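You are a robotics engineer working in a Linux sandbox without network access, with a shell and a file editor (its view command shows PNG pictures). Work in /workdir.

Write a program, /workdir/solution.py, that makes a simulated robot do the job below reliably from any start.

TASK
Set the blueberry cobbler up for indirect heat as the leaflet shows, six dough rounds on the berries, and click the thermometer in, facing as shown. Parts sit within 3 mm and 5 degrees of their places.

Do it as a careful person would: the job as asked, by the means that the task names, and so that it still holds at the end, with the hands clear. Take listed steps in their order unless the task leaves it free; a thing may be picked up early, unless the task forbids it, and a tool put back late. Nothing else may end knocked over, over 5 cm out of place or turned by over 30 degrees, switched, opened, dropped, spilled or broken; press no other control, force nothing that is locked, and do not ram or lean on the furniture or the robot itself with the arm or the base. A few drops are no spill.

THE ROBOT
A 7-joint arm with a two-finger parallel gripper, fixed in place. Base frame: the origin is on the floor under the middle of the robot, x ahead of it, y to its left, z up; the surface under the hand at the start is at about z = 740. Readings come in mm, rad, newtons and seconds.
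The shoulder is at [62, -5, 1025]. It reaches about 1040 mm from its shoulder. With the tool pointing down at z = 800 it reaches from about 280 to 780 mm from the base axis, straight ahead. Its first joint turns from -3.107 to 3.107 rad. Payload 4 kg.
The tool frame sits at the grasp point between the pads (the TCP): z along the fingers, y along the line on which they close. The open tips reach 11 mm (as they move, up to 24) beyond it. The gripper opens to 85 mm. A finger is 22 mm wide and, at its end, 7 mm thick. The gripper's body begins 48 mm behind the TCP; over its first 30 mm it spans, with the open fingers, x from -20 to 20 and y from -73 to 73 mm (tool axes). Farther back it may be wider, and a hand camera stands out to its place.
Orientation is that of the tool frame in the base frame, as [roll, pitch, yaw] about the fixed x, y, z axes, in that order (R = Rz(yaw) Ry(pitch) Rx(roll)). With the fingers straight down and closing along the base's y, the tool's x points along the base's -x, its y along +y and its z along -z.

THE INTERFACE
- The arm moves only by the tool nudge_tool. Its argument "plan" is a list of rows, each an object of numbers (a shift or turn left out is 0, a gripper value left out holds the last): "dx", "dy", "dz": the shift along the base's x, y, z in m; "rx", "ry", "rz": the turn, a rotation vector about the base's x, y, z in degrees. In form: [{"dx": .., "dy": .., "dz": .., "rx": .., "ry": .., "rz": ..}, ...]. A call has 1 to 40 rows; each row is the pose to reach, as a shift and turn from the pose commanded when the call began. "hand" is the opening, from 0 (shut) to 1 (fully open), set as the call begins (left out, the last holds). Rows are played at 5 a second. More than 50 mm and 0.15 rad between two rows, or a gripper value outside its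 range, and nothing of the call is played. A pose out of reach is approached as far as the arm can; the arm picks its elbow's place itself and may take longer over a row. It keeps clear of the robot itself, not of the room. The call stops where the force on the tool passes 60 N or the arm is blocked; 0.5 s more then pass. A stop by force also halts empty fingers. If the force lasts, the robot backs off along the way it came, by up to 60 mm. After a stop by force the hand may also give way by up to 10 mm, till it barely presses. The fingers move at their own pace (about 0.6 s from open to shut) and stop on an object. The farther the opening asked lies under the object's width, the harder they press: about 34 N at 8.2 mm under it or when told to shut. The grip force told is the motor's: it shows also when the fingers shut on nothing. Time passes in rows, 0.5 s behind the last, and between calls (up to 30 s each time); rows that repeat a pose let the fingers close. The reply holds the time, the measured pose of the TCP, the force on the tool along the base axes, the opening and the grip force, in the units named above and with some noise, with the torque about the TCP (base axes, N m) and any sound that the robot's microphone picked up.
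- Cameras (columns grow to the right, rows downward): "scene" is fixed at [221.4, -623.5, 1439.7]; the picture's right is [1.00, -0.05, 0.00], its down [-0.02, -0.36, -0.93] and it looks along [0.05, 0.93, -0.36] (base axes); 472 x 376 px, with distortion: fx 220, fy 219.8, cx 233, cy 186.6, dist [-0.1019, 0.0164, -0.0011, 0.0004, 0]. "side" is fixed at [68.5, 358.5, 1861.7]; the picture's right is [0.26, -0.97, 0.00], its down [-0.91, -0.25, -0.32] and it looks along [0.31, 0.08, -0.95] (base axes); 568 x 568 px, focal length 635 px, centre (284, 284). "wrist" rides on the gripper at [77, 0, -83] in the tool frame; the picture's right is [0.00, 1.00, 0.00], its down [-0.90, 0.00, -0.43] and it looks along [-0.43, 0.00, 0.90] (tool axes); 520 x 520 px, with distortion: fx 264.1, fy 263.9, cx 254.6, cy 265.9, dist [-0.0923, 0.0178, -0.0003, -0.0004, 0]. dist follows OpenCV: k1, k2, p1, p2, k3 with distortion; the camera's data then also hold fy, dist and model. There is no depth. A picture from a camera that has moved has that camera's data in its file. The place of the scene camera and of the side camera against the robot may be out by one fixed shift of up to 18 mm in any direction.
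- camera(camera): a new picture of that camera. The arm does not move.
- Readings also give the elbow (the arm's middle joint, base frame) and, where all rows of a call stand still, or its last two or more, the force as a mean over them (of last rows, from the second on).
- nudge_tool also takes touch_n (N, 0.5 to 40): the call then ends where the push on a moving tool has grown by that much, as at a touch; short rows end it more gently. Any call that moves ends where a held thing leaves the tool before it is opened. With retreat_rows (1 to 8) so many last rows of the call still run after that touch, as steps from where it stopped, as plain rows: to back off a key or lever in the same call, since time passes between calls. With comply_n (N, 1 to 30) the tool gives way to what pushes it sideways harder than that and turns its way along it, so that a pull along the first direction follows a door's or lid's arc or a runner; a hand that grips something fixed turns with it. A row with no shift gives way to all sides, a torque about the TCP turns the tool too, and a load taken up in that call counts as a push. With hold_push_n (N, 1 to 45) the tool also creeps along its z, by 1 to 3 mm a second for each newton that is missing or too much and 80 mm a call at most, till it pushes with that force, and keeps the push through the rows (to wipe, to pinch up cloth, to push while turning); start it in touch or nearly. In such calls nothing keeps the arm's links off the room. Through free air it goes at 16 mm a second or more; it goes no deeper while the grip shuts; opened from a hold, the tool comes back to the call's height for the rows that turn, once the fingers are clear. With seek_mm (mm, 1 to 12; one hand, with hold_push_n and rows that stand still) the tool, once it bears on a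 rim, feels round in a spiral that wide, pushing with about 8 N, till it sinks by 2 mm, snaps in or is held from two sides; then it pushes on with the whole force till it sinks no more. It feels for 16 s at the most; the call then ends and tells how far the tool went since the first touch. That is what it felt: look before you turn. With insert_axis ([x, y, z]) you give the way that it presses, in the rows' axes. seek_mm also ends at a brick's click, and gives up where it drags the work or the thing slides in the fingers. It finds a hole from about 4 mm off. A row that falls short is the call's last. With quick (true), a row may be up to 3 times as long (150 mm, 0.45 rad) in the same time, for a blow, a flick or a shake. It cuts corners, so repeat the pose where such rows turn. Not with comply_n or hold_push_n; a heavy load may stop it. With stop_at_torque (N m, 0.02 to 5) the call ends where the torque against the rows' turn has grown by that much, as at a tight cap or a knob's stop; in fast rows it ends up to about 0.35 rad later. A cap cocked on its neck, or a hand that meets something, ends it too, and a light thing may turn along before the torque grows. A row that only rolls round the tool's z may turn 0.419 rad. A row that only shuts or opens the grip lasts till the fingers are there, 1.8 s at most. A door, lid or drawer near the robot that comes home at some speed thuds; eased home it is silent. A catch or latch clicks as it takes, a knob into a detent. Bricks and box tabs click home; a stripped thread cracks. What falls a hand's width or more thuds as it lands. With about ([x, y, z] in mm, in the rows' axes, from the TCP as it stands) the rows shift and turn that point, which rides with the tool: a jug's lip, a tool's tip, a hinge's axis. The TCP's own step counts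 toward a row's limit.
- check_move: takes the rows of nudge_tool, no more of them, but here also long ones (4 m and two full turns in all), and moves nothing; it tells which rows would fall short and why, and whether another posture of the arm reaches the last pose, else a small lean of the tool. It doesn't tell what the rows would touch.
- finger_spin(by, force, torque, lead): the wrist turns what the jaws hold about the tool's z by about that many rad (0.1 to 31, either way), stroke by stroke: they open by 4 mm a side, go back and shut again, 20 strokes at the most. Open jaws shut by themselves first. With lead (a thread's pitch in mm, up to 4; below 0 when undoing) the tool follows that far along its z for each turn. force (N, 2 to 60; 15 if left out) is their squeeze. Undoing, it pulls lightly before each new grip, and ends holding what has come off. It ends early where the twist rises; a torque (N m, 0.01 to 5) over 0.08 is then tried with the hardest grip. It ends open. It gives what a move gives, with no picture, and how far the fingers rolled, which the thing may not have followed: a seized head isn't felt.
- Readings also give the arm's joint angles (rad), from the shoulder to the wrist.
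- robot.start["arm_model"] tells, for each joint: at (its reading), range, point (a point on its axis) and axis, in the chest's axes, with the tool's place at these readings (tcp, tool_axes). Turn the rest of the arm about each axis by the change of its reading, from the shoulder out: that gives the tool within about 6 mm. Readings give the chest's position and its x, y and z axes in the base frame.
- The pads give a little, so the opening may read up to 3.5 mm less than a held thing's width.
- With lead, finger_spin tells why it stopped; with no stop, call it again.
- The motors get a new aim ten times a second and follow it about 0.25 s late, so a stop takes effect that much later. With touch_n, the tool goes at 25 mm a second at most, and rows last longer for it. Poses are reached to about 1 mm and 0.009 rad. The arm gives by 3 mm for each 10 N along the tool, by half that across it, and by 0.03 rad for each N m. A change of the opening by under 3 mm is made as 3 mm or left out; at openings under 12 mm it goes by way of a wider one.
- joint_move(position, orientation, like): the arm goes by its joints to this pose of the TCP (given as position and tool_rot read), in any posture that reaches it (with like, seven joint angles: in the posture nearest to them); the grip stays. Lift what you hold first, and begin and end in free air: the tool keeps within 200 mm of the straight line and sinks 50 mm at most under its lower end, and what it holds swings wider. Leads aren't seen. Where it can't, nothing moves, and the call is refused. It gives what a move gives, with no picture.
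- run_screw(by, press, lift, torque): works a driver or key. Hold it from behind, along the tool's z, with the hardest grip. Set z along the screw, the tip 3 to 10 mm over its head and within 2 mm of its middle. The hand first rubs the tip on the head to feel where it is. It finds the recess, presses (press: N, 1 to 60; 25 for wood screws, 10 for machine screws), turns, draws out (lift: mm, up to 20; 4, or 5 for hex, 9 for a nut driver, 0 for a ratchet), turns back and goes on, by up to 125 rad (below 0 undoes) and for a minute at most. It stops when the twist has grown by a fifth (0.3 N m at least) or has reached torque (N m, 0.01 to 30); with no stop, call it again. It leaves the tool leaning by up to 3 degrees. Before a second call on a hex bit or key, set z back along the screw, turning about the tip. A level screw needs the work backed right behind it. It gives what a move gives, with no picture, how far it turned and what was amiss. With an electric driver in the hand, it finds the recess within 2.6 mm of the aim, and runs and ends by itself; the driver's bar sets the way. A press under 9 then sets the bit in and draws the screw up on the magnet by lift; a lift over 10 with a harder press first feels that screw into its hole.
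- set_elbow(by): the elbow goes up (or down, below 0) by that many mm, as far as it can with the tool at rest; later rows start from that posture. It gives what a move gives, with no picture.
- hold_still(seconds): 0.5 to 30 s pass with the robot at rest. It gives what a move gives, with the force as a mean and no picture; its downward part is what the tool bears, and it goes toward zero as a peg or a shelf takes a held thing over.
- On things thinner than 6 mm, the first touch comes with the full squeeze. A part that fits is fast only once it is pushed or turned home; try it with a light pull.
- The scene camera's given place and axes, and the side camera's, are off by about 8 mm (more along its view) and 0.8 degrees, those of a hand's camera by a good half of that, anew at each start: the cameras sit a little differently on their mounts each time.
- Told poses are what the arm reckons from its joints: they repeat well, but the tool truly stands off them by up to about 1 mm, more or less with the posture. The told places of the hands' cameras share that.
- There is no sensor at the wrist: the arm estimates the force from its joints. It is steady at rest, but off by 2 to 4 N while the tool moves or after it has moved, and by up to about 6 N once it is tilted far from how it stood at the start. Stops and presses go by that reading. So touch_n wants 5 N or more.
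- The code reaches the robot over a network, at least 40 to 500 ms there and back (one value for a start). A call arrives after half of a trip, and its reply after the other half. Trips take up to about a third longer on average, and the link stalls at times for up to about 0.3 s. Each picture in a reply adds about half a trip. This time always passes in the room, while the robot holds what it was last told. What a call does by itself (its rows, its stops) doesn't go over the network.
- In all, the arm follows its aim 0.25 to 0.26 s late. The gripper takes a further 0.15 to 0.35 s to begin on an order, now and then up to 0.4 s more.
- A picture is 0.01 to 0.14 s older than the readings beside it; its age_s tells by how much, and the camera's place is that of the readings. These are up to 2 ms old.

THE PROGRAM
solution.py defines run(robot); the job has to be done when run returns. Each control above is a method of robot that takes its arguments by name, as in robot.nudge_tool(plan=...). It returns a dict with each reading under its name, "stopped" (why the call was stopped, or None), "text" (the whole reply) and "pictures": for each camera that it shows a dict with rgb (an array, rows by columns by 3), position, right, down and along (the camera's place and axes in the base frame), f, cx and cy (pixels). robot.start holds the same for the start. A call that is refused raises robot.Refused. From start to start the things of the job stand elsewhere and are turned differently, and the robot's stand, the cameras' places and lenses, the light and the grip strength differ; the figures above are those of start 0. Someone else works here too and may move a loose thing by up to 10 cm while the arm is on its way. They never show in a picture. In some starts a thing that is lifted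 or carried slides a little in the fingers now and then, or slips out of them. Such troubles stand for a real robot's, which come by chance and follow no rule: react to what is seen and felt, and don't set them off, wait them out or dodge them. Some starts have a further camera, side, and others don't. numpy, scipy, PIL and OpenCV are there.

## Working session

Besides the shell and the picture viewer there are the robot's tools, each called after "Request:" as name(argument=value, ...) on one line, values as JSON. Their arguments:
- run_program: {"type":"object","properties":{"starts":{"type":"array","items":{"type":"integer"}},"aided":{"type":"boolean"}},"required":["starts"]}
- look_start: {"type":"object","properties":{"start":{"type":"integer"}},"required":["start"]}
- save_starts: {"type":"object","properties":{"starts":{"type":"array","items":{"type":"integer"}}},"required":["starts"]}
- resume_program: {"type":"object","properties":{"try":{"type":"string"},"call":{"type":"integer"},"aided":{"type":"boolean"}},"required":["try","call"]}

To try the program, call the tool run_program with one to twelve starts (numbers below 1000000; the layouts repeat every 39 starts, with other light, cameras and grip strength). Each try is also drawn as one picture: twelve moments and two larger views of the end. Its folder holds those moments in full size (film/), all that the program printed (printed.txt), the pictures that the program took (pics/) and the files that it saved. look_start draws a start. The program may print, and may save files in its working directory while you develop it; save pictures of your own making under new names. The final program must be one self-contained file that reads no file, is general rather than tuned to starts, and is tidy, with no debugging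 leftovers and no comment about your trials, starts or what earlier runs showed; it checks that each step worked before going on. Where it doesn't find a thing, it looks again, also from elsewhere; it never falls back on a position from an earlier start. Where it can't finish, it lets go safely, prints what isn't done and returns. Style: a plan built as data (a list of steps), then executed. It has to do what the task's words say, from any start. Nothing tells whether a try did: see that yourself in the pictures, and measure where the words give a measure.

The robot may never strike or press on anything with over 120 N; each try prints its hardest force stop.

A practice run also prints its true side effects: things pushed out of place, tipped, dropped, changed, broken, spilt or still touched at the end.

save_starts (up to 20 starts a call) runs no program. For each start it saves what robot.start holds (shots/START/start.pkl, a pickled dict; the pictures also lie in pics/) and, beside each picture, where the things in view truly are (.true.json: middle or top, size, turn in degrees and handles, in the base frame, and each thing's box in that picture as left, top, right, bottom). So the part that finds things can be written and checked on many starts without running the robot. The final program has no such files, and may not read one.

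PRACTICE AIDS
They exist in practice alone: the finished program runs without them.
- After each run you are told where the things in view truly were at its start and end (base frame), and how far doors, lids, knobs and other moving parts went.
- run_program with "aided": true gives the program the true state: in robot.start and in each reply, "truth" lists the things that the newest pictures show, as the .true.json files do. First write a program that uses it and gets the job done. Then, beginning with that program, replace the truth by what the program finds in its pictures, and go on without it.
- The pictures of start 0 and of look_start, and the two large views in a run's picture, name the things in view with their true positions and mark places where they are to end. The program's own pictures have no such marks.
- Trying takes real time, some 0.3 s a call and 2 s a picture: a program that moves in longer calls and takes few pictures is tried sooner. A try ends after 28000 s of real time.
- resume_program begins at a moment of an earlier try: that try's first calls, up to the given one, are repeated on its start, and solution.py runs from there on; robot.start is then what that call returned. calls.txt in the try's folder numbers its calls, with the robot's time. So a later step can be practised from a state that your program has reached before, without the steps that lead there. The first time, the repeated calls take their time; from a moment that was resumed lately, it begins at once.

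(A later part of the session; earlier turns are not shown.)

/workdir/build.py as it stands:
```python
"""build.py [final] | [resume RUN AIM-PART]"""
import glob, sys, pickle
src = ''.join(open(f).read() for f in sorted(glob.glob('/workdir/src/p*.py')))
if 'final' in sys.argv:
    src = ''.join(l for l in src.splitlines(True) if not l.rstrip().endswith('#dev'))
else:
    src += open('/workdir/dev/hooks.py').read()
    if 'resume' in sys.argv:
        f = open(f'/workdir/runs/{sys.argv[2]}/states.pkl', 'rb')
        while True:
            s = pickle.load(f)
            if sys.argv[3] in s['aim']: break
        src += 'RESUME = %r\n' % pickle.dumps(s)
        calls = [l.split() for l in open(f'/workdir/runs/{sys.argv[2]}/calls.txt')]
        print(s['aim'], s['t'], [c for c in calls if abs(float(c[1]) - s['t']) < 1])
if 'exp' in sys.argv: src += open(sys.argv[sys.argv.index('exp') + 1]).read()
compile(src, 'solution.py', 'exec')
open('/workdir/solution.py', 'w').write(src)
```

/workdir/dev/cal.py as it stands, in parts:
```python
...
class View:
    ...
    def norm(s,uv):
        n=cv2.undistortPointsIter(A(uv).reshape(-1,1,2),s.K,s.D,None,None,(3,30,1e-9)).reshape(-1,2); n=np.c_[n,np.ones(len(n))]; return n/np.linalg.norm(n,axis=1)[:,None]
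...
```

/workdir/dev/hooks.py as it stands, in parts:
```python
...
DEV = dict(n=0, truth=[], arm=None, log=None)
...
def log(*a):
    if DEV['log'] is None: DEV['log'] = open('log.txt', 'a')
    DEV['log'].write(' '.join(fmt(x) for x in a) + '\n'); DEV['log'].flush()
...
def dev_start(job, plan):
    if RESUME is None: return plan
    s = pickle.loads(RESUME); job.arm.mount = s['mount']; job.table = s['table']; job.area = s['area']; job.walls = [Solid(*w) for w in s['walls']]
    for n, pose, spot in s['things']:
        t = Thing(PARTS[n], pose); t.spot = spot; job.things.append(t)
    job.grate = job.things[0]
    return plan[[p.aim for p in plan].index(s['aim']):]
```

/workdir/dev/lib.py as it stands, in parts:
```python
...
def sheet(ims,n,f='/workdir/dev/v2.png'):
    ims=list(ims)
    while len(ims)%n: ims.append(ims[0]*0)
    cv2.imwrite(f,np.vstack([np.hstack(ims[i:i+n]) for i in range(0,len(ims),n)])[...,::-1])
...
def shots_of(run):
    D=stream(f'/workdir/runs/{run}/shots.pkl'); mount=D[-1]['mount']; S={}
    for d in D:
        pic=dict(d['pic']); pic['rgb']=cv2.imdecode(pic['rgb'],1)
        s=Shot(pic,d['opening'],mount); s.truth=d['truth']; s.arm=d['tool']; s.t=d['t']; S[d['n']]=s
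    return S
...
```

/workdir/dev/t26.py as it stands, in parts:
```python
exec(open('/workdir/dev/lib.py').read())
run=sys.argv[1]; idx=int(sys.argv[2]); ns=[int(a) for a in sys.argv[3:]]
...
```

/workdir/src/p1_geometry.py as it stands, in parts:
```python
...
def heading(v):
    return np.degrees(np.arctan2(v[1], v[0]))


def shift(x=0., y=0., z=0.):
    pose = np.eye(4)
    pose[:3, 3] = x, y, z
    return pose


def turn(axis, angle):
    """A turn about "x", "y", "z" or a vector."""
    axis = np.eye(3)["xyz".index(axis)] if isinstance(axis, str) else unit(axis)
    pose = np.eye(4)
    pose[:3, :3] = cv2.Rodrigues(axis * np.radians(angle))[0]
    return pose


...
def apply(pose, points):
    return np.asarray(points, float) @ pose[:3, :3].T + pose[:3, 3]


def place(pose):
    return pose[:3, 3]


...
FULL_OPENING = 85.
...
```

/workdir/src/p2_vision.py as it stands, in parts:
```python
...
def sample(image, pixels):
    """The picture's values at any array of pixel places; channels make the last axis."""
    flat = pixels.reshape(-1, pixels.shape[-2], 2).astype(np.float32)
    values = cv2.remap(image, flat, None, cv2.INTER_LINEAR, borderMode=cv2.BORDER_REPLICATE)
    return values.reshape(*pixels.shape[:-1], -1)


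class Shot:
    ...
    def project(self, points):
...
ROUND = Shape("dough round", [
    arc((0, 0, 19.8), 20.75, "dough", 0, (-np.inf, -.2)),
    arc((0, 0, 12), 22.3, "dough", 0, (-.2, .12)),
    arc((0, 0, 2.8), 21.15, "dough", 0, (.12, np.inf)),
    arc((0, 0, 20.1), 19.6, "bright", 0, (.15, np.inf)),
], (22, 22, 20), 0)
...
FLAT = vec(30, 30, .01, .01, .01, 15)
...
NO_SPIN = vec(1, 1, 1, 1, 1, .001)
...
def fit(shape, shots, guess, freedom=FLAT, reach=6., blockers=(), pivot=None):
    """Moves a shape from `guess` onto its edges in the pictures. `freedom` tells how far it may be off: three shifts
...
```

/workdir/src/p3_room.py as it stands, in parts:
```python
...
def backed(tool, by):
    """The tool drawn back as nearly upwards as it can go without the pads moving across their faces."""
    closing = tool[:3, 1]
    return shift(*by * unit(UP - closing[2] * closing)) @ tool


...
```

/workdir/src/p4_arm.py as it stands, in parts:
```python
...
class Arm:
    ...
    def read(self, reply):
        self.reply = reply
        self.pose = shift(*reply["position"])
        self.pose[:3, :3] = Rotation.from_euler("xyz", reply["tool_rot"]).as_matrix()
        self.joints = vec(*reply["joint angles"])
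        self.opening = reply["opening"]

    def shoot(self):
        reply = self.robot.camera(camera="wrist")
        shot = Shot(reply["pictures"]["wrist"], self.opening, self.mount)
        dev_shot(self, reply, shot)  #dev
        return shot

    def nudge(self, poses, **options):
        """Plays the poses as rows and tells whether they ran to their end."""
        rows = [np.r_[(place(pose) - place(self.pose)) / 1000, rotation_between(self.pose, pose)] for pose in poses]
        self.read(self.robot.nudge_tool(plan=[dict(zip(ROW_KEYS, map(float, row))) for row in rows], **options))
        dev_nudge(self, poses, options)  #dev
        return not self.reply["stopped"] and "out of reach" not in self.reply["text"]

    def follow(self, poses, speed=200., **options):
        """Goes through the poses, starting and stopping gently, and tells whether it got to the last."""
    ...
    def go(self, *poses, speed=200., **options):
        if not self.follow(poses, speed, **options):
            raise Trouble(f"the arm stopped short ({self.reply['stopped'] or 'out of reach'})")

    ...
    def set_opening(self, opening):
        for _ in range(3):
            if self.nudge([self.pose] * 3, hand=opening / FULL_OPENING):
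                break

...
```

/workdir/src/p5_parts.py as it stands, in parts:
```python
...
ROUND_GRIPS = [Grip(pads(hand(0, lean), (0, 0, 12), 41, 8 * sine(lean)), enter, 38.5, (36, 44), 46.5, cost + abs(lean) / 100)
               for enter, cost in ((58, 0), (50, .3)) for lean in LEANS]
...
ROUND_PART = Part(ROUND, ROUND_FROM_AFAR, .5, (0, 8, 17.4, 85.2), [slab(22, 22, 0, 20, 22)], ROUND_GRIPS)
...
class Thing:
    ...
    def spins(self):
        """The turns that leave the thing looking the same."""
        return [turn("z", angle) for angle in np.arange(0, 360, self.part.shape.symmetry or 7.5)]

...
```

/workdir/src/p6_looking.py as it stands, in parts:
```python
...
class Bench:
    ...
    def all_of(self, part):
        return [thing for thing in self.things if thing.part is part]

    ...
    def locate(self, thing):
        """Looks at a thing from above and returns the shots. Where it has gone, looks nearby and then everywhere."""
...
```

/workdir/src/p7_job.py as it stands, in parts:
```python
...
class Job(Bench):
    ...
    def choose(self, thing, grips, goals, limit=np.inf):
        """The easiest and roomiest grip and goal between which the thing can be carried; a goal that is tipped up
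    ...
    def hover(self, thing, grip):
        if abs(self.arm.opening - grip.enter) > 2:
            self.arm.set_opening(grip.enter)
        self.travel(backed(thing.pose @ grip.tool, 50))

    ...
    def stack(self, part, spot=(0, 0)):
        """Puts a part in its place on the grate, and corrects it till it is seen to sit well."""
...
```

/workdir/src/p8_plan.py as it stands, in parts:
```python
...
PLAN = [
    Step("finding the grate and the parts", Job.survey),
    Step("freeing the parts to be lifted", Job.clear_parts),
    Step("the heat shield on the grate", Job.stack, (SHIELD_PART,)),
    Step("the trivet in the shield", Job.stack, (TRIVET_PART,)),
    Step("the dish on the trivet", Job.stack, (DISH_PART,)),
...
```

View /workdir/dev/v2.png

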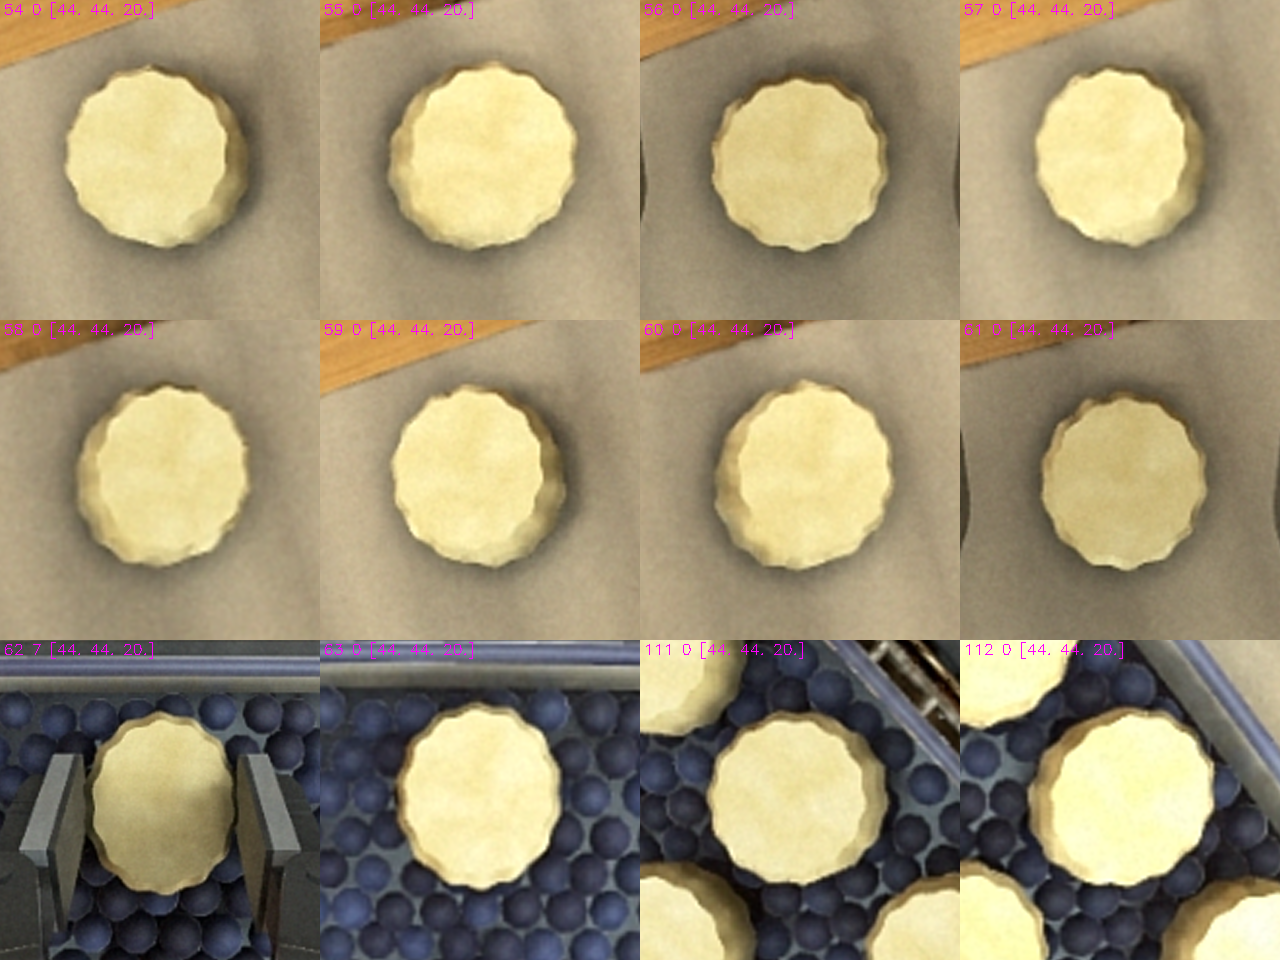

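```bash
cd /workdir && cat > dev/e3.py <<'E'


def run(robot):
    job = Job(robot); dev_start(job, PLAN); arm = job.arm
    rounds = sorted(job.all_of(ROUND_PART), key=lambda t: -t.pose[1, 3])
    plans = [[(46, 43, 40)] * 2 + [(46, 43, 40, 37, 34, 31)],
             [(41,), (40,), (39,), (38,), (37,), (36,), (35,)],
             [(45, 41), (45, 40), (45, 39), (45, 38), (45, 37), (45, 36), (45, 35)],
             [(47, 44, 41, 38, 35, 32)],
             [(38.5,)] * 5,
             [(44.5, 41.5, 38.5)] * 5]
    for thing, plan in zip(rounds, plans):
        job.locate(thing)
        grip, goal = job.choose(thing, ROUND_GRIPS[:6], [thing.pose @ s for s in thing.spins()])
        job.hover(thing, grip)
        log('EXP round', place(thing.pose))
        tool = thing.pose @ grip.tool
        arm.go(backed(tool, 32)); arm.follow([tool], 40)
        for steps in plan:
            out = []
            for w in steps:
                arm.nudge([arm.pose], hand=w / FULL_OPENING)
                out.append('%s: %.1f/%.1f%s' % (w, arm.opening, arm.reply['gripper_force'], '!' * bool(arm.reply['stopped'])))
                for _ in range(2):
                    arm.read(robot.hold_still(seconds=.5))
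                    out.append('%.1f/%.1f' % (arm.opening, arm.reply['gripper_force']))
            log('EXP', *out)
            arm.set_opening(58)
        arm.go(backed(tool, 50))
        shot = arm.shoot(); log('EXP support', fit(ROUND, [shot], thing.pose, FLAT * NO_SPIN).support)
E
python3 build.py resume 022_start35 "the heat shield" exp dev/e3.py
```

```text
the heat shield on the grate 43.4 [['17', '43.4', 's', 'joint_move'], ['18', '43.5', 's', 'camera']]
```

Request:
resume_program(try="022_start35", call=18, aided=true)

```text
start 35: the program ran to its end; ended at 384 s after 260 calls; force stops 0; side effects: none; picture: runs/023_start35/film.png
truly, at the start (base frame, mm): iron baking grate middle [494.0, 422.0, 757.0], turned 84.0 degrees; heat shield middle [493.0, 724.0, 750.0], turned 4.0 degrees; wire trivet middle [525.0, 131.0, 755.0], turned -96.0 degrees; blueberry dish middle [317.0, 27.0, 766.0], turned 101.0 degrees; dough round middle [317.0, 345.0, 758.0], turned -25.0 degrees; dough round middle [325.0, 837.0, 750.0], turned -174.0 degrees; dough round middle [242.0, 364.0, 758.0], turned -113.0 degrees; dough round middle [289.0, 591.0, 750.0], turned -51.0 degrees; dough round middle [330.0, 413.0, 758.0], turned 5.0 degrees; dough round middle [274.0, 239.0, 750.0], turned -137.0 degrees; grate thermometer middle [238.0, 422.0, 756.0], turned 36.0 degrees; floured board middle [293.0, 411.0, 744.0], turned -87.0 degrees; wooden block middle [275.0, 685.0, 751.0], turned -90.0 degrees
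truly, at the end (base frame, mm): iron baking grate middle [494.0, 422.0, 757.0], turned 84.0 degrees; heat shield middle [493.0, 724.0, 750.0], turned 4.0 degrees; wire trivet middle [525.0, 131.0, 755.0], turned -96.0 degrees; blueberry dish middle [317.0, 27.0, 766.0], turned 101.0 degrees; dough round middle [318.0, 345.0, 758.0], turned -26.0 degrees; dough round middle [326.0, 838.0, 750.0], turned -175.0 degrees; dough round middle [242.0, 364.0, 758.0], turned -115.0 degrees; dough round middle [289.0, 594.0, 750.0], turned -53.0 degrees; dough round middle [330.0, 413.0, 758.0], turned 4.0 degrees; dough round middle [274.0, 239.0, 750.0], turned -139.0 degrees; grate thermometer middle [238.0, 422.0, 755.0], turned 37.0 degrees; floured board middle [293.0, 411.0, 744.0], turned -87.0 degrees; gas valve middle [345.0, -150.0, 764.0], turned -90.0 degrees; gas valve middle [415.0, -150.0, 764.0], turned -73.0 degrees; gas valve middle [485.0, -150.0, 764.0], turned -56.0 degrees
```

```bash
cd /workdir && grep "EXP\|grip" runs/023_start35/log.txt
```

```text
  grip dough round lean 35 (0.35 0.14)
EXP round [324.7 837.1 739.5]
EXP 46: 45.9/0.0 45.9/0.1 45.9/0.1 43: 43.2/0.7 43.2/0.2 43.5/0.5 40: 39.9/2.0 40.5/1.6 40.5/1.8
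EXP 46: 45.9/0.2 45.9/0.1 45.9/0.0 43: 43.2/0.4 43.2/1.1 43.2/0.5 40: 40.8/1.6 40.8/1.6 40.8/1.2
EXP 46: 46.5/0.0 46.5/0.1 46.5/0.0 43: 43.5/0.7 43.5/0.4 43.5/1.1 40: 40.5/1.2 40.5/2.0 40.5/2.1 37: 38.1/4.4 38.1/4.2 38.1/4.1 34: 36.0/7.9 36.0/7.6 36.0/7.7 31: 33.9/9.5 33.6/9.3 33.6/9.5
EXP support 0.50
  grip dough round lean 0 (0.00 0.04)
EXP round [288.4 591.6 739.5]
EXP 41: 41.1/1.4 41.1/1.2 41.1/1.3
EXP 40: 40.8/1.6 40.8/1.4 40.8/1.7
EXP 39: 39.6/2.7 39.6/2.4 39.6/2.9
EXP 38: 39.3/2.7 38.4/1.1 38.4/2.6
EXP 37: 38.1/2.8 38.4/2.4 38.4/2.7
EXP 36: 37.2/3.5 37.2/3.8 37.2/3.6
EXP 35: 36.3/4.4 36.9/4.5 36.9/4.6
EXP support 0.57
  grip dough round lean 0 (0.00 0.05)
EXP round [330.1 413.5 747.5]
EXP 45: 45.3/0.0 45.3/0.1 45.3/0.1 41: 41.7/0.7 41.7/0.7 41.7/0.8
EXP 45: 45.6/0.1 45.6/0.1 45.6/0.0 40: 34.5/15.9 39.9/1.0 39.9/1.0
EXP 45: 44.7/0.0 44.7/0.0 44.7/0.0 39: 39.6/1.5 39.6/1.7 39.6/1.7
EXP 45: 45.6/0.1 45.6/0.1 45.6/0.2 38: 38.7/2.0 38.7/2.3 38.7/1.9
EXP 45: 44.4/0.1 44.4/0.0 44.4/0.0 37: 37.5/3.2 37.5/3.4 37.5/2.9
EXP 45: 45.6/0.0 45.6/0.0 45.6/0.1 36: 37.5/3.5 37.5/3.6 37.5/3.4
EXP 45: 45.3/0.0 45.3/0.1 45.3/0.1 35: 36.9/4.6 36.9/4.1 36.9/4.2
EXP support 0.88
  grip dough round lean 0 (0.00 0.09)
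EXP round [242.3 364.2 747.5]
EXP 47: 47.7/0.1 47.7/0.1 47.7/0.1 44: 44.4/0.0 44.4/0.0 44.4/0.1 41: 39.9/1.7 39.9/1.8 39.9/2.0 38: 39.3/1.4! 38.7/1.8 38.7/1.9 35: 36.0/4.4 36.0/4.2 36.0/4.2 32: 34.5/7.8 34.5/7.6 34.5/7.1
EXP support 0.69
  grip dough round lean 0 (0.00 0.07)
EXP round [317.3 345.8 747.5]
EXP 38.5: 42.9/0.4! 39.3/1.6 39.3/1.5
EXP 38.5: 38.7/1.2 38.7/1.8 38.7/1.0
EXP 38.5: 39.3/1.2 39.3/1.4 39.3/1.4
EXP 38.5: 38.7/1.7 38.7/1.6 38.7/1.5
EXP 38.5: 39.3/1.4 39.3/1.4 39.3/1.6
EXP support 0.85
  grip dough round lean 12 (0.12 0.09)
EXP round [274.1 239.2 739.5]
EXP 44.5: 44.7/0.0 44.7/0.0 44.7/0.1 41.5: 34.8/11.8 42.9/0.0 42.0/0.1 38.5: 38.7/2.6 38.7/2.6 38.7/2.9
EXP 44.5: 44.7/0.1 44.7/0.0 44.7/0.1 41.5: 42.0/0.2 42.0/1.3 42.0/0.6 38.5: 38.7/2.9 38.7/2.1 38.7/2.7
EXP 44.5: 44.7/0.0 44.7/0.0 44.7/0.1 41.5: 42.0/0.9 42.0/0.4 42.0/0.7 38.5: 38.7/2.1 38.7/2.1 38.7/2.3
EXP 44.5: 44.7/0.1 44.7/0.1 44.7/0.1 41.5: 42.0/1.3 42.0/0.7 42.0/1.0 38.5: 38.7/2.3 38.7/2.7 38.7/2.3
EXP 44.5: 44.7/0.0 44.7/0.1 44.7/0.1 41.5: 42.0/1.2 42.0/0.4 42.0/0.6 38.5: 38.7/2.6 38.7/3.0 38.7/3.0
EXP support 0.61
```

```bash
cd /workdir && cat > dev/t27.py <<'E'
exec(open('/workdir/dev/lib.py').read())
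S=shots_of(sys.argv[1]); ims=[]
for n in map(int,sys.argv[2:]):
    s=S[n]; L=[t for t in s.truth if 'round' in t['name']]
    t=min(L,key=lambda t:np.linalg.norm((np.array(t['centre'])-place(s.arm))[:2])); c=np.array(t['centre'])
    g=shift(*c[:2],c[2]+10)@turn('z',heading(s.arm[:3,1]))
    tk=np.linspace(-32,32,256); X,Y=np.meshgrid(tk,-tk); P=apply(g,np.stack([X,Y,0*X],-1).reshape(-1,3))
    im=sample(s.rgb,s.project(P).reshape(256,256,2)).astype('u1').copy()
    cv2.circle(im,(128,128),84,(255,0,0),1); cv2.putText(im,str(n),(3,14),0,.5,(255,0,255),1); ims.append(im)
sheet(ims,6)
E
python3 dev/t27.py 023_start35 2 5 8 11 14 17 3 6 9 12 15 18; grep -c . runs/023_start35/calls.txt; sed -n 18,50p runs/023_start35/calls.txt | tr '\n' ';'
```

```text
278
18 43.5 s camera;19 45.8 s joint_move;20 46.0 s camera;21 47.9 s nudge_tool;22 48.0 s camera;23 50.6 s nudge_tool;24 52.2 s nudge_tool;25 53.4 s nudge_tool;26 55.6 s nudge_tool;27 56.8 s nudge_tool;28 57.9 s hold_still;29 59.0 s hold_still;30 60.4 s nudge_tool;31 61.5 s hold_still;32 62.6 s hold_still;33 63.8 s nudge_tool;34 64.9 s hold_still;35 66.1 s hold_still;36 67.7 s nudge_tool;37 68.9 s nudge_tool;38 70.0 s hold_still;39 71.1 s hold_still;40 72.5 s nudge_tool;41 73.6 s hold_still;42 74.7 s hold_still;43 75.9 s nudge_tool;44 77.0 s hold_still;45 78.2 s hold_still;46 79.8 s nudge_tool;47 80.8 s nudge_tool;48 81.9 s hold_still;49 83.0 s hold_still;50 84.4 s nudge_tool;
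```

View /workdir/dev/v2.png

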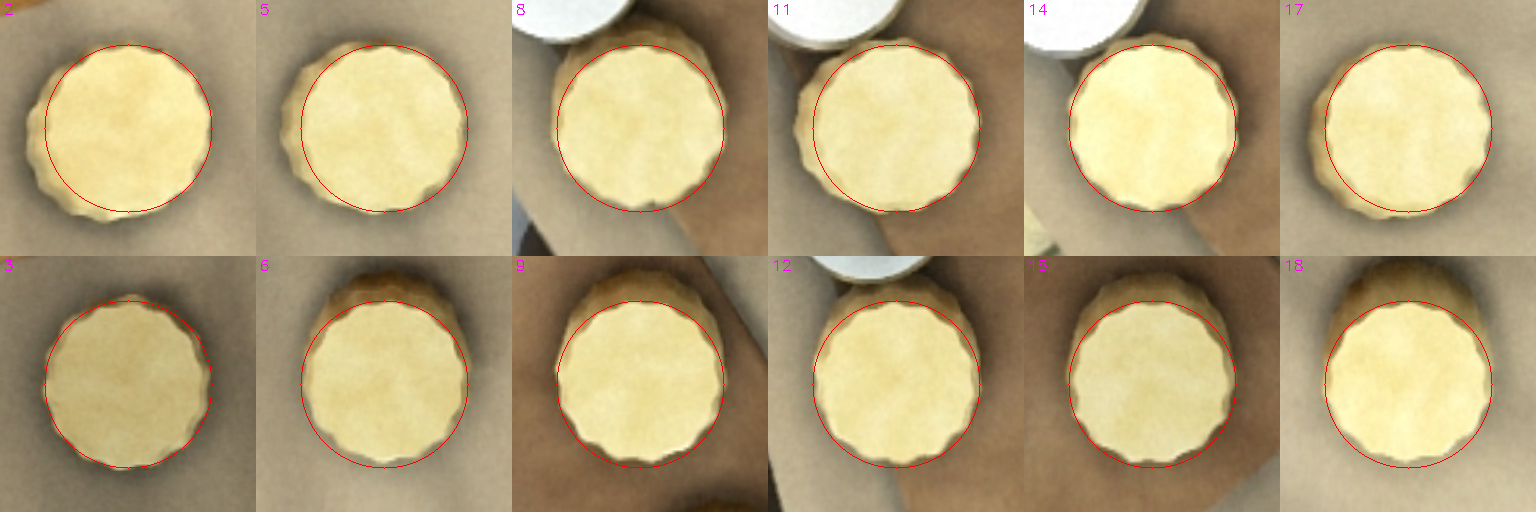

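```bash
cd /workdir && python3 dev/t27.py 022_start35 56 61 62 113 66 67; cp dev/v2.png dev/v3.png; python3 dev/t27.py 022_start3 55 60 63 68 73 83; python3 -c "
import cv2,numpy as np
cv2.imwrite('/workdir/dev/v2.png',np.vstack([cv2.imread('/workdir/dev/v3.png'),cv2.imread('/workdir/dev/v2.png')]))"; awk '$2>352 && $2<372' runs/022_start35/calls.txt | tr '\n' ';'; echo; awk '$2>360 && $2<380' runs/022_start3/calls.txt | tr '\n' ';'; grep -h "  shut" runs/02[012]*/log.txt | awk '$2>35 && $2<43 {printf "%s/%s ", $2,$3}'
```

```text
196 353.2 s nudge_tool;197 353.3 s camera;198 354.5 s nudge_tool;199 356.8 s nudge_tool;200 358.9 s nudge_tool;201 360.8 s nudge_tool;202 362.5 s nudge_tool;203 364.3 s nudge_tool;204 365.9 s nudge_tool;205 366.0 s camera;206 367.9 s nudge_tool;207 368.1 s camera;208 370.5 s nudge_tool;209 370.6 s camera;
200 360.1 s nudge_tool;201 363.1 s joint_move;202 363.3 s camera;203 364.4 s nudge_tool;204 366.7 s nudge_tool;205 368.8 s nudge_tool;206 370.0 s nudge_tool;207 371.8 s nudge_tool;208 373.4 s nudge_tool;209 375.2 s nudge_tool;210 378.5 s joint_move;211 378.5 s camera;39.60/2.60 39.20/2.20 39.60/2.90 39.20/2.50 39.60/1.80 39.20/2.40 39.60/2.80 39.60/3.50 39.60/3.10 39.60/2.90 38.70/1.60 39.60/2.60 39.60/2.40 38.00/6.20 39.60/3.30 39.60/3.20 39.60/3.30 39.20/3.10 39.60/2.20 38.90/1.60 39.30/2.90 39.30/2.80 39.70/2.80 39.30/2.70 38.40/1.00 39.30/1.70 39.70/3.10 37.70/5.80 39.70/1.00 38.90/0.50 39.10/1.70 37.70/2.40 39.70/1.80 39.10/2.70 39.70/1.30 39.10/2.70 37.70/4.60 37.70/4.00 39.10/2.30 38.10/3.60 37.70/4.10 37.70/4.40 39.10/2.70 39.30/3.30 39.30/1.50 39.60/1.50 39.30/2.50 39.60/2.00 39.60/2.40 39.60/1.40 38.70/0.80 37.50/5.60 39.50/2.90 39.50/3.00 39.50/3.50 39.50/1.80 39.20/2.20 39.20/2.00 38.10/5.20 
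```

View /workdir/dev/v2.png

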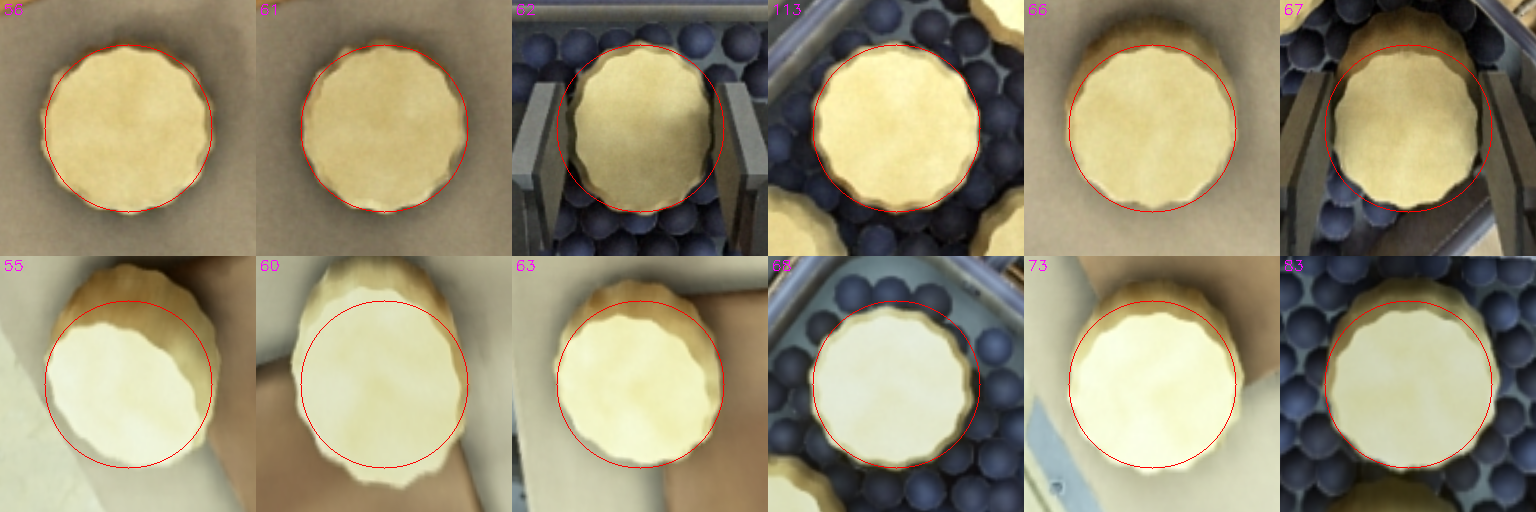

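```bash
cd /workdir && cat > dev/e4.py <<'E'


def run(robot):
    job = Job(robot); dev_start(job, PLAN); arm = job.arm
    def series(a, b, n, moving):
        out = []
        for k in range(n):
            arm.nudge([arm.pose], hand=a / FULL_OPENING); t = arm.reply['time_s']
            arm.nudge([shift(z=.4 * (-1) ** k * moving) @ arm.pose], hand=b / FULL_OPENING)
            out.append('%.1f/%.1f(%.1f)%s' % (arm.opening, arm.reply['gripper_force'], arm.reply['time_s'] - t, '!' * bool(arm.reply['stopped'])))
            if k == 0: log(arm.reply['text'])
        log('EXP', a, b, moving, *out)
    series(85, 40, 20, 1); series(46, 41, 20, 1); series(46, 41, 20, 0)
    rounds = sorted(job.all_of(ROUND_PART), key=lambda t: -t.pose[1, 3])
    for thing, (a, b, m) in zip(rounds[1:], [(58, 38.5, 1), (58, 38.5, 0), (46, 40, 0), (58, 40.5, 0)]):
        job.locate(thing)
        grip, goal = job.choose(thing, ROUND_GRIPS[:6], [thing.pose @ s for s in thing.spins()])
        job.hover(thing, grip)
        tool = thing.pose @ grip.tool
        arm.shoot()
        arm.go(backed(tool, 32)); arm.follow([tool], 40)
        series(a, b, 25, m)
        arm.set_opening(58)
        arm.go(backed(tool, 50))
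        shot = arm.shoot(); log('EXP support', DEV['n'], place(thing.pose), fit(ROUND, [shot], thing.pose, FLAT * NO_SPIN).support)
E
python3 build.py resume 022_start35 "the heat shield" exp dev/e4.py
```

```text
the heat shield on the grate 43.4 [['17', '43.4', 's', 'joint_move'], ['18', '43.5', 's', 'camera']]
```

Request:
resume_program(try="022_start35", call=18, aided=true)

```text
start 35: the program ran to its end; ended at 514 s after 365 calls; force stops 0; side effects: none; picture: runs/024_start35/film.png
truly, at the start (base frame, mm): iron baking grate middle [494.0, 422.0, 757.0], turned 84.0 degrees; heat shield middle [493.0, 724.0, 750.0], turned 4.0 degrees; wire trivet middle [525.0, 131.0, 755.0], turned -96.0 degrees; blueberry dish middle [317.0, 27.0, 766.0], turned 101.0 degrees; dough round middle [317.0, 345.0, 758.0], turned -25.0 degrees; dough round middle [325.0, 837.0, 750.0], turned -174.0 degrees; dough round middle [242.0, 364.0, 758.0], turned -113.0 degrees; dough round middle [289.0, 591.0, 750.0], turned -51.0 degrees; dough round middle [330.0, 413.0, 758.0], turned 5.0 degrees; dough round middle [274.0, 239.0, 750.0], turned -137.0 degrees; grate thermometer middle [238.0, 422.0, 756.0], turned 36.0 degrees; floured board middle [293.0, 411.0, 744.0], turned -87.0 degrees; wooden block middle [275.0, 685.0, 751.0], turned -90.0 degrees
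truly, at the end (base frame, mm): iron baking grate middle [494.0, 422.0, 757.0], turned 84.0 degrees; heat shield middle [493.0, 724.0, 750.0], turned 4.0 degrees; wire trivet middle [525.0, 131.0, 755.0], turned -96.0 degrees; blueberry dish middle [317.0, 27.0, 766.0], turned 101.0 degrees; dough round middle [318.0, 346.0, 758.0], turned -26.0 degrees; dough round middle [242.0, 365.0, 758.0], turned -116.0 degrees; dough round middle [290.0, 592.0, 750.0], turned -56.0 degrees; dough round middle [331.0, 415.0, 758.0], turned 4.0 degrees; dough round middle [274.0, 239.0, 750.0], turned -137.0 degrees; grate thermometer middle [237.0, 422.0, 755.0], turned 38.0 degrees; floured board middle [293.0, 411.0, 744.0], turned -87.0 degrees; wooden block middle [275.0, 685.0, 751.0], turned -90.0 degrees; leaflet middle [761.0, 452.0, 873.0], turned -85.0 degrees
```

```bash
cd /workdir && grep  "EXP" runs/024_start35/log.txt; head -30 runs/024_start35/log.txt | cut -c1-200 | head -16
```

```text
EXP 85 40 1 40.5/0.0(1.5) 40.5/0.1(1.4) 40.5/0.0(1.6) 40.5/0.2(1.2) 40.8/0.0(1.6) 40.5/0.0(1.5) 39.6/0.1(1.4) 40.5/0.1(1.4) 40.5/0.1(1.2) 40.5/0.0(1.4) 39.6/0.0(1.5) 39.6/0.1(1.4) 40.5/0.2(1.4) 40.5/0.0(1.6) 40.5/0.0(1.4) 40.5/0.1(1.5) 40.5/0.0(1.4) 40.5/0.1(1.4) 39.6/0.0(1.4) 40.5/0.1(1.4)
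EXP 46 41 1 41.1/0.0(1.3) 41.1/0.1(1.2) 41.1/0.1(1.1) 41.1/0.1(1.2) 41.1/0.1(1.0) 41.1/0.0(1.2) 41.1/0.1(1.2) 41.1/0.1(1.3) 41.1/0.1(1.2) 41.1/0.1(1.2) 41.1/0.0(1.1) 41.1/0.0(1.2) 41.1/0.0(1.3) 41.1/0.1(1.2) 41.1/0.0(1.0) 41.1/0.0(1.2) 41.1/0.0(1.2) 41.1/0.0(1.1) 41.1/0.1(1.0) 41.1/0.0(1.4)
EXP 46 41 0 41.1/0.0(1.2) 41.1/0.0(1.2) 41.1/0.1(1.3) 41.1/0.0(1.0) 41.1/0.0(1.0) 41.1/0.1(1.2) 41.1/0.0(1.2) 41.1/0.0(1.3) 41.1/0.0(1.2) 41.1/0.1(1.1) 41.1/0.1(1.2) 41.1/0.0(1.2) 41.1/0.1(1.2) 41.1/0.1(1.2) 41.1/0.0(1.0) 41.1/0.0(1.4) 41.1/0.0(1.2) 41.1/0.1(1.0) 41.1/0.1(1.2) 41.1/0.1(1.1)
EXP 58 38.50 1 39.3/2.9(1.2) 39.6/2.2(2.2) 39.3/2.8(1.2) 39.3/3.1(1.3) 39.6/2.5(2.2) 39.3/3.3(1.2) 39.3/3.0(1.2) 39.6/2.7(2.4) 39.3/3.1(1.3) 39.6/3.1(2.2)! 39.3/2.6(1.2) 39.6/1.9(2.1) 39.3/2.7(1.2) 39.3/1.7(1.8) 39.6/2.0(1.0) 39.3/2.8(1.2) 42.0/0.1(2.0)! 33.6/17.0(2.3) 38.7/1.3(1.4) 39.3/1.5(1.2) 38.1/2.5(1.6) 38.7/0.8(2.1) 38.7/1.5(1.2) 48.3/0.1(1.8)! 39.3/1.0(1.3)
EXP support 4 [288.7 591.8 739.5] 0.44
EXP 58 38.50 0 39.6/2.2(2.1) 39.3/3.0(1.2) 39.3/3.2(2.2) 38.7/2.2(1.2) 39.6/2.2(1.2) 39.3/2.3(1.2) 39.6/2.8(1.9) 39.3/2.9(1.2) 38.4/0.0(2.8)! 38.7/0.9(1.2) 38.7/1.8(2.1)! 32.4/11.1(2.0) 37.2/5.8(1.4) 48.9/0.1(1.9)! 38.7/1.5(1.2) 38.7/1.2(1.2) 38.7/1.3(1.9) 39.3/1.0(1.3) 37.5/8.4(1.0) 38.7/1.4(1.2) 39.3/0.7(1.2) 36.0/25.2(1.2) 38.7/0.6(1.3) 41.7/0.2(2.1)! 38.7/1.2(1.6)
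EXP support 8 [330.  413.5 747.5] 0.66
EXP 46 40 0 41.1/0.5(2.0)! 40.5/1.5(1.2) 40.8/0.5(1.2) 39.3/2.6(1.2) 40.5/1.0(1.0) 40.5/0.6(1.2) 39.3/2.1(1.2) 40.5/1.0(1.2) 40.5/0.9(1.0) 39.3/3.1(1.1) 40.5/0.5(1.2) 50.1/0.0(2.0)! 39.9/1.1(1.2) 40.5/1.2(1.3) 38.7/6.6(1.2) 40.5/0.8(1.3) 38.7/3.2(1.2) 39.9/0.7(1.2) 40.5/1.5(1.2) 42.0/2.0(1.9)! 39.9/1.0(1.0) 40.5/1.1(1.0) 50.1/0.0(1.8)! 40.5/1.0(1.0) 40.5/1.3(1.2)
EXP support 12 [242.1 364.3 747.5] 0.76
EXP 58 40.50 0 40.8/1.2(1.0) 39.6/13.3(1.2) 39.3/2.5(1.2) 40.5/0.7(1.2) 40.8/0.9(1.3) 41.1/0.7(1.2) 39.3/1.7(1.4) 40.5/1.4(1.0) 40.8/1.5(1.2) 41.1/0.8(1.2) 40.5/1.0(1.2) 40.8/1.0(1.2) 41.1/0.8(1.0) 39.3/1.5(1.4) 40.5/1.3(1.3) 40.8/1.0(1.2) 36.0/17.5(1.3) 39.3/1.1(1.4) 40.5/1.1(1.4) 40.8/1.0(1.2) 39.3/2.1(1.2) 39.3/3.0(1.2) 39.3/1.6(1.4) 40.5/1.2(1.2) 40.8/1.5(1.3)
EXP support 16 [317.2 345.7 747.5] 0.83
time_s: 45.9
position: [372.9, 630.7, 1054.8]
tool_rot: [-3.138, -0.279, 1.105]
wrist_force: [0.9, -0.6, 0.3]
ft_torque: [0.13, -0.03, 0.12]
opening: 40.5
gripper_force: 0.0
joint angles: [1.093, 0.82, -0.047, 0.623, 0.035, 1.421, -0.014]
elbow: [205.9, 270.9, 1312.1]
joints allow a turn about the tool's z of: [3.142, -3.142]
chest position: [0.1, -0.1, 1025.0]
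chest axes: [[1.0, 0.0, 0.0], [0.0, 1.0, 0.0], [0.0, 0.0, 1.0]]
EXP 85 40 1 40.5/0.0(1.5) 40.5/0.1(1.4) 40.5/0.0(1.6) 40.5/0.2(1.2) 40.8/0.0(1.6) 40.5/0.0(1.5) 39.6/0.1(1.4) 40.5/0.1(1.4) 40.5/0.1(1.2) 40.5/0.0(1.4) 39.6/0.0(1.5) 39.6/0.1(1.4) 40.5/0.2(1.4) 40.5/0
time_s: 104.3
position: [372.9, 630.7, 1054.8]
tool_rot: [-3.138, -0.279, 1.105]
```

```bash
cd /workdir && cat > dev/e4.py <<'E'


def run(robot):
    job = Job(robot); dev_start(job, PLAN); arm = job.arm
    rounds = sorted(job.all_of(ROUND_PART), key=lambda t: -t.pose[1, 3])
    for i, thing in enumerate(rounds):
        job.locate(thing)
        grip, goal = job.choose(thing, ROUND_GRIPS[:6], [thing.pose @ s for s in thing.spins()])
        job.hover(thing, grip)
        deeper = (0, 6)[i % 2]
        tool = shift(z=-deeper) @ thing.pose @ grip.tool
        arm.go(backed(tool, 32)); arm.follow([tool], 40)
        out = {}
        for k in range(6):
            for b in (37, 35.5, 34, 41):
                arm.nudge([arm.pose], hand=58 / FULL_OPENING); t = arm.reply['time_s']
                arm.nudge([arm.pose], hand=b / FULL_OPENING)
                s = '%.1f/%.1f(%.1f)%s' % (arm.opening, arm.reply['gripper_force'], arm.reply['time_s'] - t, '!' * bool(arm.reply['stopped']))
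                arm.read(robot.hold_still(seconds=.5))
                out.setdefault(b, []).append(s + '>%.1f' % arm.reply['gripper_force'])
        for b in out: log('EXP', i, deeper, b, *out[b])
        arm.set_opening(58)
        arm.go(backed(tool, 50))
        shot = arm.shoot(); log('EXP support', DEV['n'], place(thing.pose), fit(ROUND, [shot], thing.pose, FLAT * NO_SPIN).support)
E
python3 build.py resume 022_start35 "the heat shield" exp dev/e4.py
```

```text
the heat shield on the grate 43.4 [['17', '43.4', 's', 'joint_move'], ['18', '43.5', 's', 'camera']]
```

Request:
resume_program(try="022_start35", call=18, aided=true)

```text
start 35: the program ran to its end; ended at 684 s after 493 calls; force stops 0; side effects: cb round0 broken; cb round2 broken; cb round3 broken; picture: runs/025_start35/film.png
truly, at the start (base frame, mm): iron baking grate middle [494.0, 422.0, 757.0], turned 84.0 degrees; heat shield middle [493.0, 724.0, 750.0], turned 4.0 degrees; wire trivet middle [525.0, 131.0, 755.0], turned -96.0 degrees; blueberry dish middle [317.0, 27.0, 766.0], turned 101.0 degrees; dough round middle [317.0, 345.0, 758.0], turned -25.0 degrees; dough round middle [325.0, 837.0, 750.0], turned -174.0 degrees; dough round middle [242.0, 364.0, 758.0], turned -113.0 degrees; dough round middle [289.0, 591.0, 750.0], turned -51.0 degrees; dough round middle [330.0, 413.0, 758.0], turned 5.0 degrees; dough round middle [274.0, 239.0, 750.0], turned -137.0 degrees; grate thermometer middle [238.0, 422.0, 756.0], turned 36.0 degrees; floured board middle [293.0, 411.0, 744.0], turned -87.0 degrees; wooden block middle [275.0, 685.0, 751.0], turned -90.0 degrees
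truly, at the end (base frame, mm): iron baking grate middle [494.0, 422.0, 757.0], turned 84.0 degrees; heat shield middle [493.0, 724.0, 750.0], turned 4.0 degrees; wire trivet middle [525.0, 131.0, 755.0], turned -96.0 degrees; blueberry dish middle [317.0, 27.0, 766.0], turned 101.0 degrees; dough round middle [318.0, 346.0, 758.0], turned -26.0 degrees; dough round middle [327.0, 841.0, 750.0], turned -173.0 degrees; dough round middle [242.0, 365.0, 758.0], turned -116.0 degrees; dough round middle [288.0, 593.0, 750.0], turned -52.0 degrees; dough round middle [331.0, 413.0, 758.0], turned 4.0 degrees; dough round middle [272.0, 238.0, 750.0], turned -139.0 degrees; grate thermometer middle [236.0, 422.0, 755.0], turned 38.0 degrees; floured board middle [293.0, 411.0, 744.0], turned -87.0 degrees; gas valve middle [345.0, -150.0, 764.0], turned -90.0 degrees; gas valve middle [415.0, -150.0, 764.0], turned -73.0 degrees; gas valve middle [485.0, -150.0, 764.0], turned -56.0 degrees; wooden block middle [275.0, 685.0, 751.0], turned -90.0 degrees
```

```bash
cd /workdir && grep  "EXP\|grip " runs/025_start35/log.txt
```

```text
  grip dough round lean 35 (0.35 0.14)
EXP 0 0 37 38.4/3.6(1.4)>3.8 38.1/3.2(1.3)>2.4 37.5/3.5(1.2)>3.4 38.4/2.4(2.1)!>2.8 38.4/6.5(2.2)>4.5 38.4/2.1(2.3)>2.7
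EXP 0 0 35.50 37.2/5.6(1.9)>5.5 37.2/3.2(1.4)>3.7 37.2/4.1(1.2)>3.9 37.2/3.9(1.2)>3.5 37.2/3.7(1.2)>4.0 37.2/3.0(1.2)>3.4
EXP 0 0 34 36.3/7.2(2.0)>6.8 36.0/5.4(1.9)>5.4 36.0/5.4(2.5)>5.3 36.0/5.5(1.3)>5.2 36.0/5.7(1.2)>5.1 36.0/5.4(1.2)>5.7
EXP 0 0 41 40.5/10.1(1.2)>0.8 41.7/0.1(1.2)>0.7 41.7/0.6(1.2)>0.0 41.7/1.4(1.2)>0.2 41.7/0.4(1.3)>0.1 41.7/0.5(1.4)>0.3
EXP support 3 [324.7 837.1 739.5] 0.54
  grip dough round lean 0 (0.00 0.04)
EXP 1 6 37 38.7/4.0(1.2)>31.4 38.1/2.1(1.2)>2.1 37.2/0.0(2.2)>2.0 32.4/0.0(2.5)!>1.2 37.5/1.4(1.2)>0.8 37.5/1.9(1.2)>1.5
EXP 1 6 35.50 36.3/3.1(1.2)>3.2 36.3/3.2(1.2)>2.5 36.3/2.4(1.4)>2.2 36.0/2.4(1.2)>2.5 36.0/2.4(1.2)>2.6 36.3/3.4(1.6)>2.8
EXP 1 6 34 35.7/3.8(1.2)>3.7 35.7/3.6(1.3)>3.8 35.7/3.0(1.2)>3.7 35.1/4.1(1.3)>3.3 35.1/3.3(1.2)>3.3 35.1/3.0(1.4)>4.0
EXP 1 6 41 41.1/0.0(1.3)>0.0 41.1/0.1(1.2)>0.2 41.1/0.0(1.2)>0.1 40.8/0.1(1.2)>0.1 40.8/0.1(1.3)>0.1 40.8/0.1(1.4)>0.0
EXP support 6 [288.5 591.4 739.5] 0.37
  grip dough round lean 0 (0.00 0.05)
EXP 2 0 37 38.1/3.6(1.2)>2.9 38.4/3.8(1.2)>3.6 38.1/3.0(2.1)>3.4 43.2/2.6(2.4)!>2.7 37.5/3.0(1.4)>2.7 40.8/13.2(2.3)!>3.3
EXP 2 0 35.50 37.2/4.1(1.2)>4.4 36.0/10.3(1.6)>5.3 36.9/4.2(1.2)>3.5 37.2/3.8(1.4)>4.1 36.9/4.0(1.2)>4.1 37.2/4.0(1.5)>4.2
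EXP 2 0 34 36.0/6.1(1.2)>6.4 35.7/5.2(1.4)>6.5 35.7/6.1(1.2)>5.9 35.7/6.0(1.2)>5.9 35.7/5.9(1.2)>6.4 35.7/5.4(1.4)>6.0
EXP 2 0 41 41.1/1.1(1.4)>0.8 39.6/1.6(1.5)>1.3 39.6/1.6(1.4)>1.4 42.0/1.4(1.2)>1.2 39.9/2.6(1.2)>2.1 42.0/1.9(1.0)>1.1
EXP support 9 [329.9 413.4 747.5] 0.86
  grip dough round lean 0 (0.00 0.09)
EXP 3 6 37 38.1/3.5(1.3)>4.4 38.1/2.9(1.4)>3.8 38.1/3.1(1.4)>4.0 39.9/0.0(2.7)!>1.8 35.1/25.8(1.2)>1.9 37.2/1.8(2.0)>1.5
EXP 3 6 35.50 37.2/4.1(1.6)>4.2 37.2/4.2(1.2)>4.0 35.7/0.1(2.4)!>3.9 36.3/3.1(1.4)>2.8 36.3/2.2(1.3)>1.9 36.3/2.4(2.0)!>2.3
EXP 3 6 34 36.0/5.9(1.2)>5.9 36.0/5.6(1.2)>6.2 35.7/5.9(1.2)>6.4 35.7/3.6(1.3)>3.5 35.7/2.9(1.2)>3.4 35.1/3.4(1.2)>3.0
EXP 3 6 41 41.1/1.0(1.2)>1.4 41.1/1.1(1.2)>1.1 39.6/1.3(1.3)>1.4 41.7/0.0(1.2)>0.1 41.1/0.0(1.2)>0.2 41.1/0.0(1.2)>0.1
EXP support 12 [242.1 364.2 747.5] 0.55
  grip dough round lean 0 (0.00 0.07)
EXP 4 0 37 38.4/3.4(1.2)>3.9 38.4/2.8(1.2)>3.1 37.5/2.0(1.2)>1.4 37.5/1.7(1.2)>1.3 38.4/3.6(3.1)!>2.9 37.5/1.4(1.2)>1.6
EXP 4 0 35.50 36.9/4.0(1.2)>5.3 36.9/4.6(1.9)>2.8 36.3/2.9(1.2)>2.8 36.3/2.4(1.4)>2.7 36.9/2.5(1.2)>2.7 35.7/11.9(1.2)>1.9
EXP 4 0 34 36.3/6.2(1.5)>5.6 35.1/3.5(1.3)>3.5 35.1/3.5(1.2)>3.9 35.7/4.0(1.2)>3.8 35.1/3.5(1.5)>4.0 35.1/1.9(1.2)>2.2
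EXP 4 0 41 41.7/1.1(1.2)>1.3 40.8/0.0(1.4)>0.1 41.1/0.0(1.3)>0.0 41.1/0.1(1.2)>0.2 41.1/0.1(1.2)>0.1 41.7/0.0(1.3)>0.2
EXP support 15 [317.3 345.4 747.5] 0.52
  grip dough round lean 12 (0.12 0.09)
EXP 5 6 37 38.7/12.1(2.2)!>3.5 38.1/2.9(1.4)>3.0 38.1/2.9(1.3)>3.2 37.5/3.0(1.2)>2.8 37.5/3.2(1.3)>3.1 37.5/1.2(1.8)>2.9
EXP 5 6 35.50 37.2/4.1(1.2)>4.4 37.5/4.3(1.2)>11.1 36.9/4.0(1.2)>4.2 36.9/3.7(1.3)>4.4 36.9/3.7(1.4)>4.6 37.2/4.1(1.2)>3.9
EXP 5 6 34 36.0/6.1(1.4)>6.6 36.0/5.6(1.4)>5.9 35.7/5.7(1.4)>5.9 35.7/5.8(1.2)>5.5 35.7/5.7(1.4)>6.8 35.7/5.8(1.3)>5.7
EXP 5 6 41 41.1/0.8(1.2)>1.1 42.0/1.0(1.4)>1.3 42.0/1.1(1.3)>1.2 41.7/0.7(1.2)>1.0 41.7/0.4(1.2)>1.3 42.0/0.7(1.2)>0.9
EXP support 18 [274.  239.2 739.5] 0.63
```

```bash
cd /workdir && cat > dev/e4.py <<'E'


def run(robot):
    job = Job(robot); dev_start(job, PLAN); arm = job.arm
    rounds = sorted(job.all_of(ROUND_PART), key=lambda t: -t.pose[1, 3])
    rd = lambda: '%.1f/%.1f%s' % (arm.opening, arm.reply['gripper_force'], '!' * bool(arm.reply['stopped']))
    for i, thing in enumerate(rounds):
        job.locate(thing)
        grip, goal = job.choose(thing, ROUND_GRIPS[:6], [thing.pose @ s for s in thing.spins()])
        job.hover(thing, grip)
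        tool = thing.pose @ grip.tool
        arm.go(backed(tool, 32)); arm.follow([tool], 40)
        out = []; b = (41.5, 34)[i % 2]
        for k in range(14):
            t = arm.reply['time_s']
            arm.nudge([arm.pose] * 2, hand=b / FULL_OPENING)
            s = rd() + '(%.1f)' % (arm.reply['time_s'] - t)
            arm.nudge([shift(z=z) @ tool for z in (3, 12, 25, 30, 30, 25, 12)]); s += '>' + rd()
            arm.nudge([shift(z=z) @ tool for z in (4, 0, 0)]); s += '>' + rd()
            out.append(s)
            arm.nudge([arm.pose], hand=58 / FULL_OPENING)
        log('EXP', i, place(thing.pose), b, *out)
        arm.set_opening(58)
        arm.go(backed(tool, 50))
        shot = arm.shoot(); log('EXP support', DEV['n'], fit(ROUND, [shot], thing.pose, FLAT * NO_SPIN).support)
E
python3 build.py resume 022_start35 "the heat shield" exp dev/e4.py
```

```text
the heat shield on the grate 43.4 [['17', '43.4', 's', 'joint_move'], ['18', '43.5', 's', 'camera']]
```

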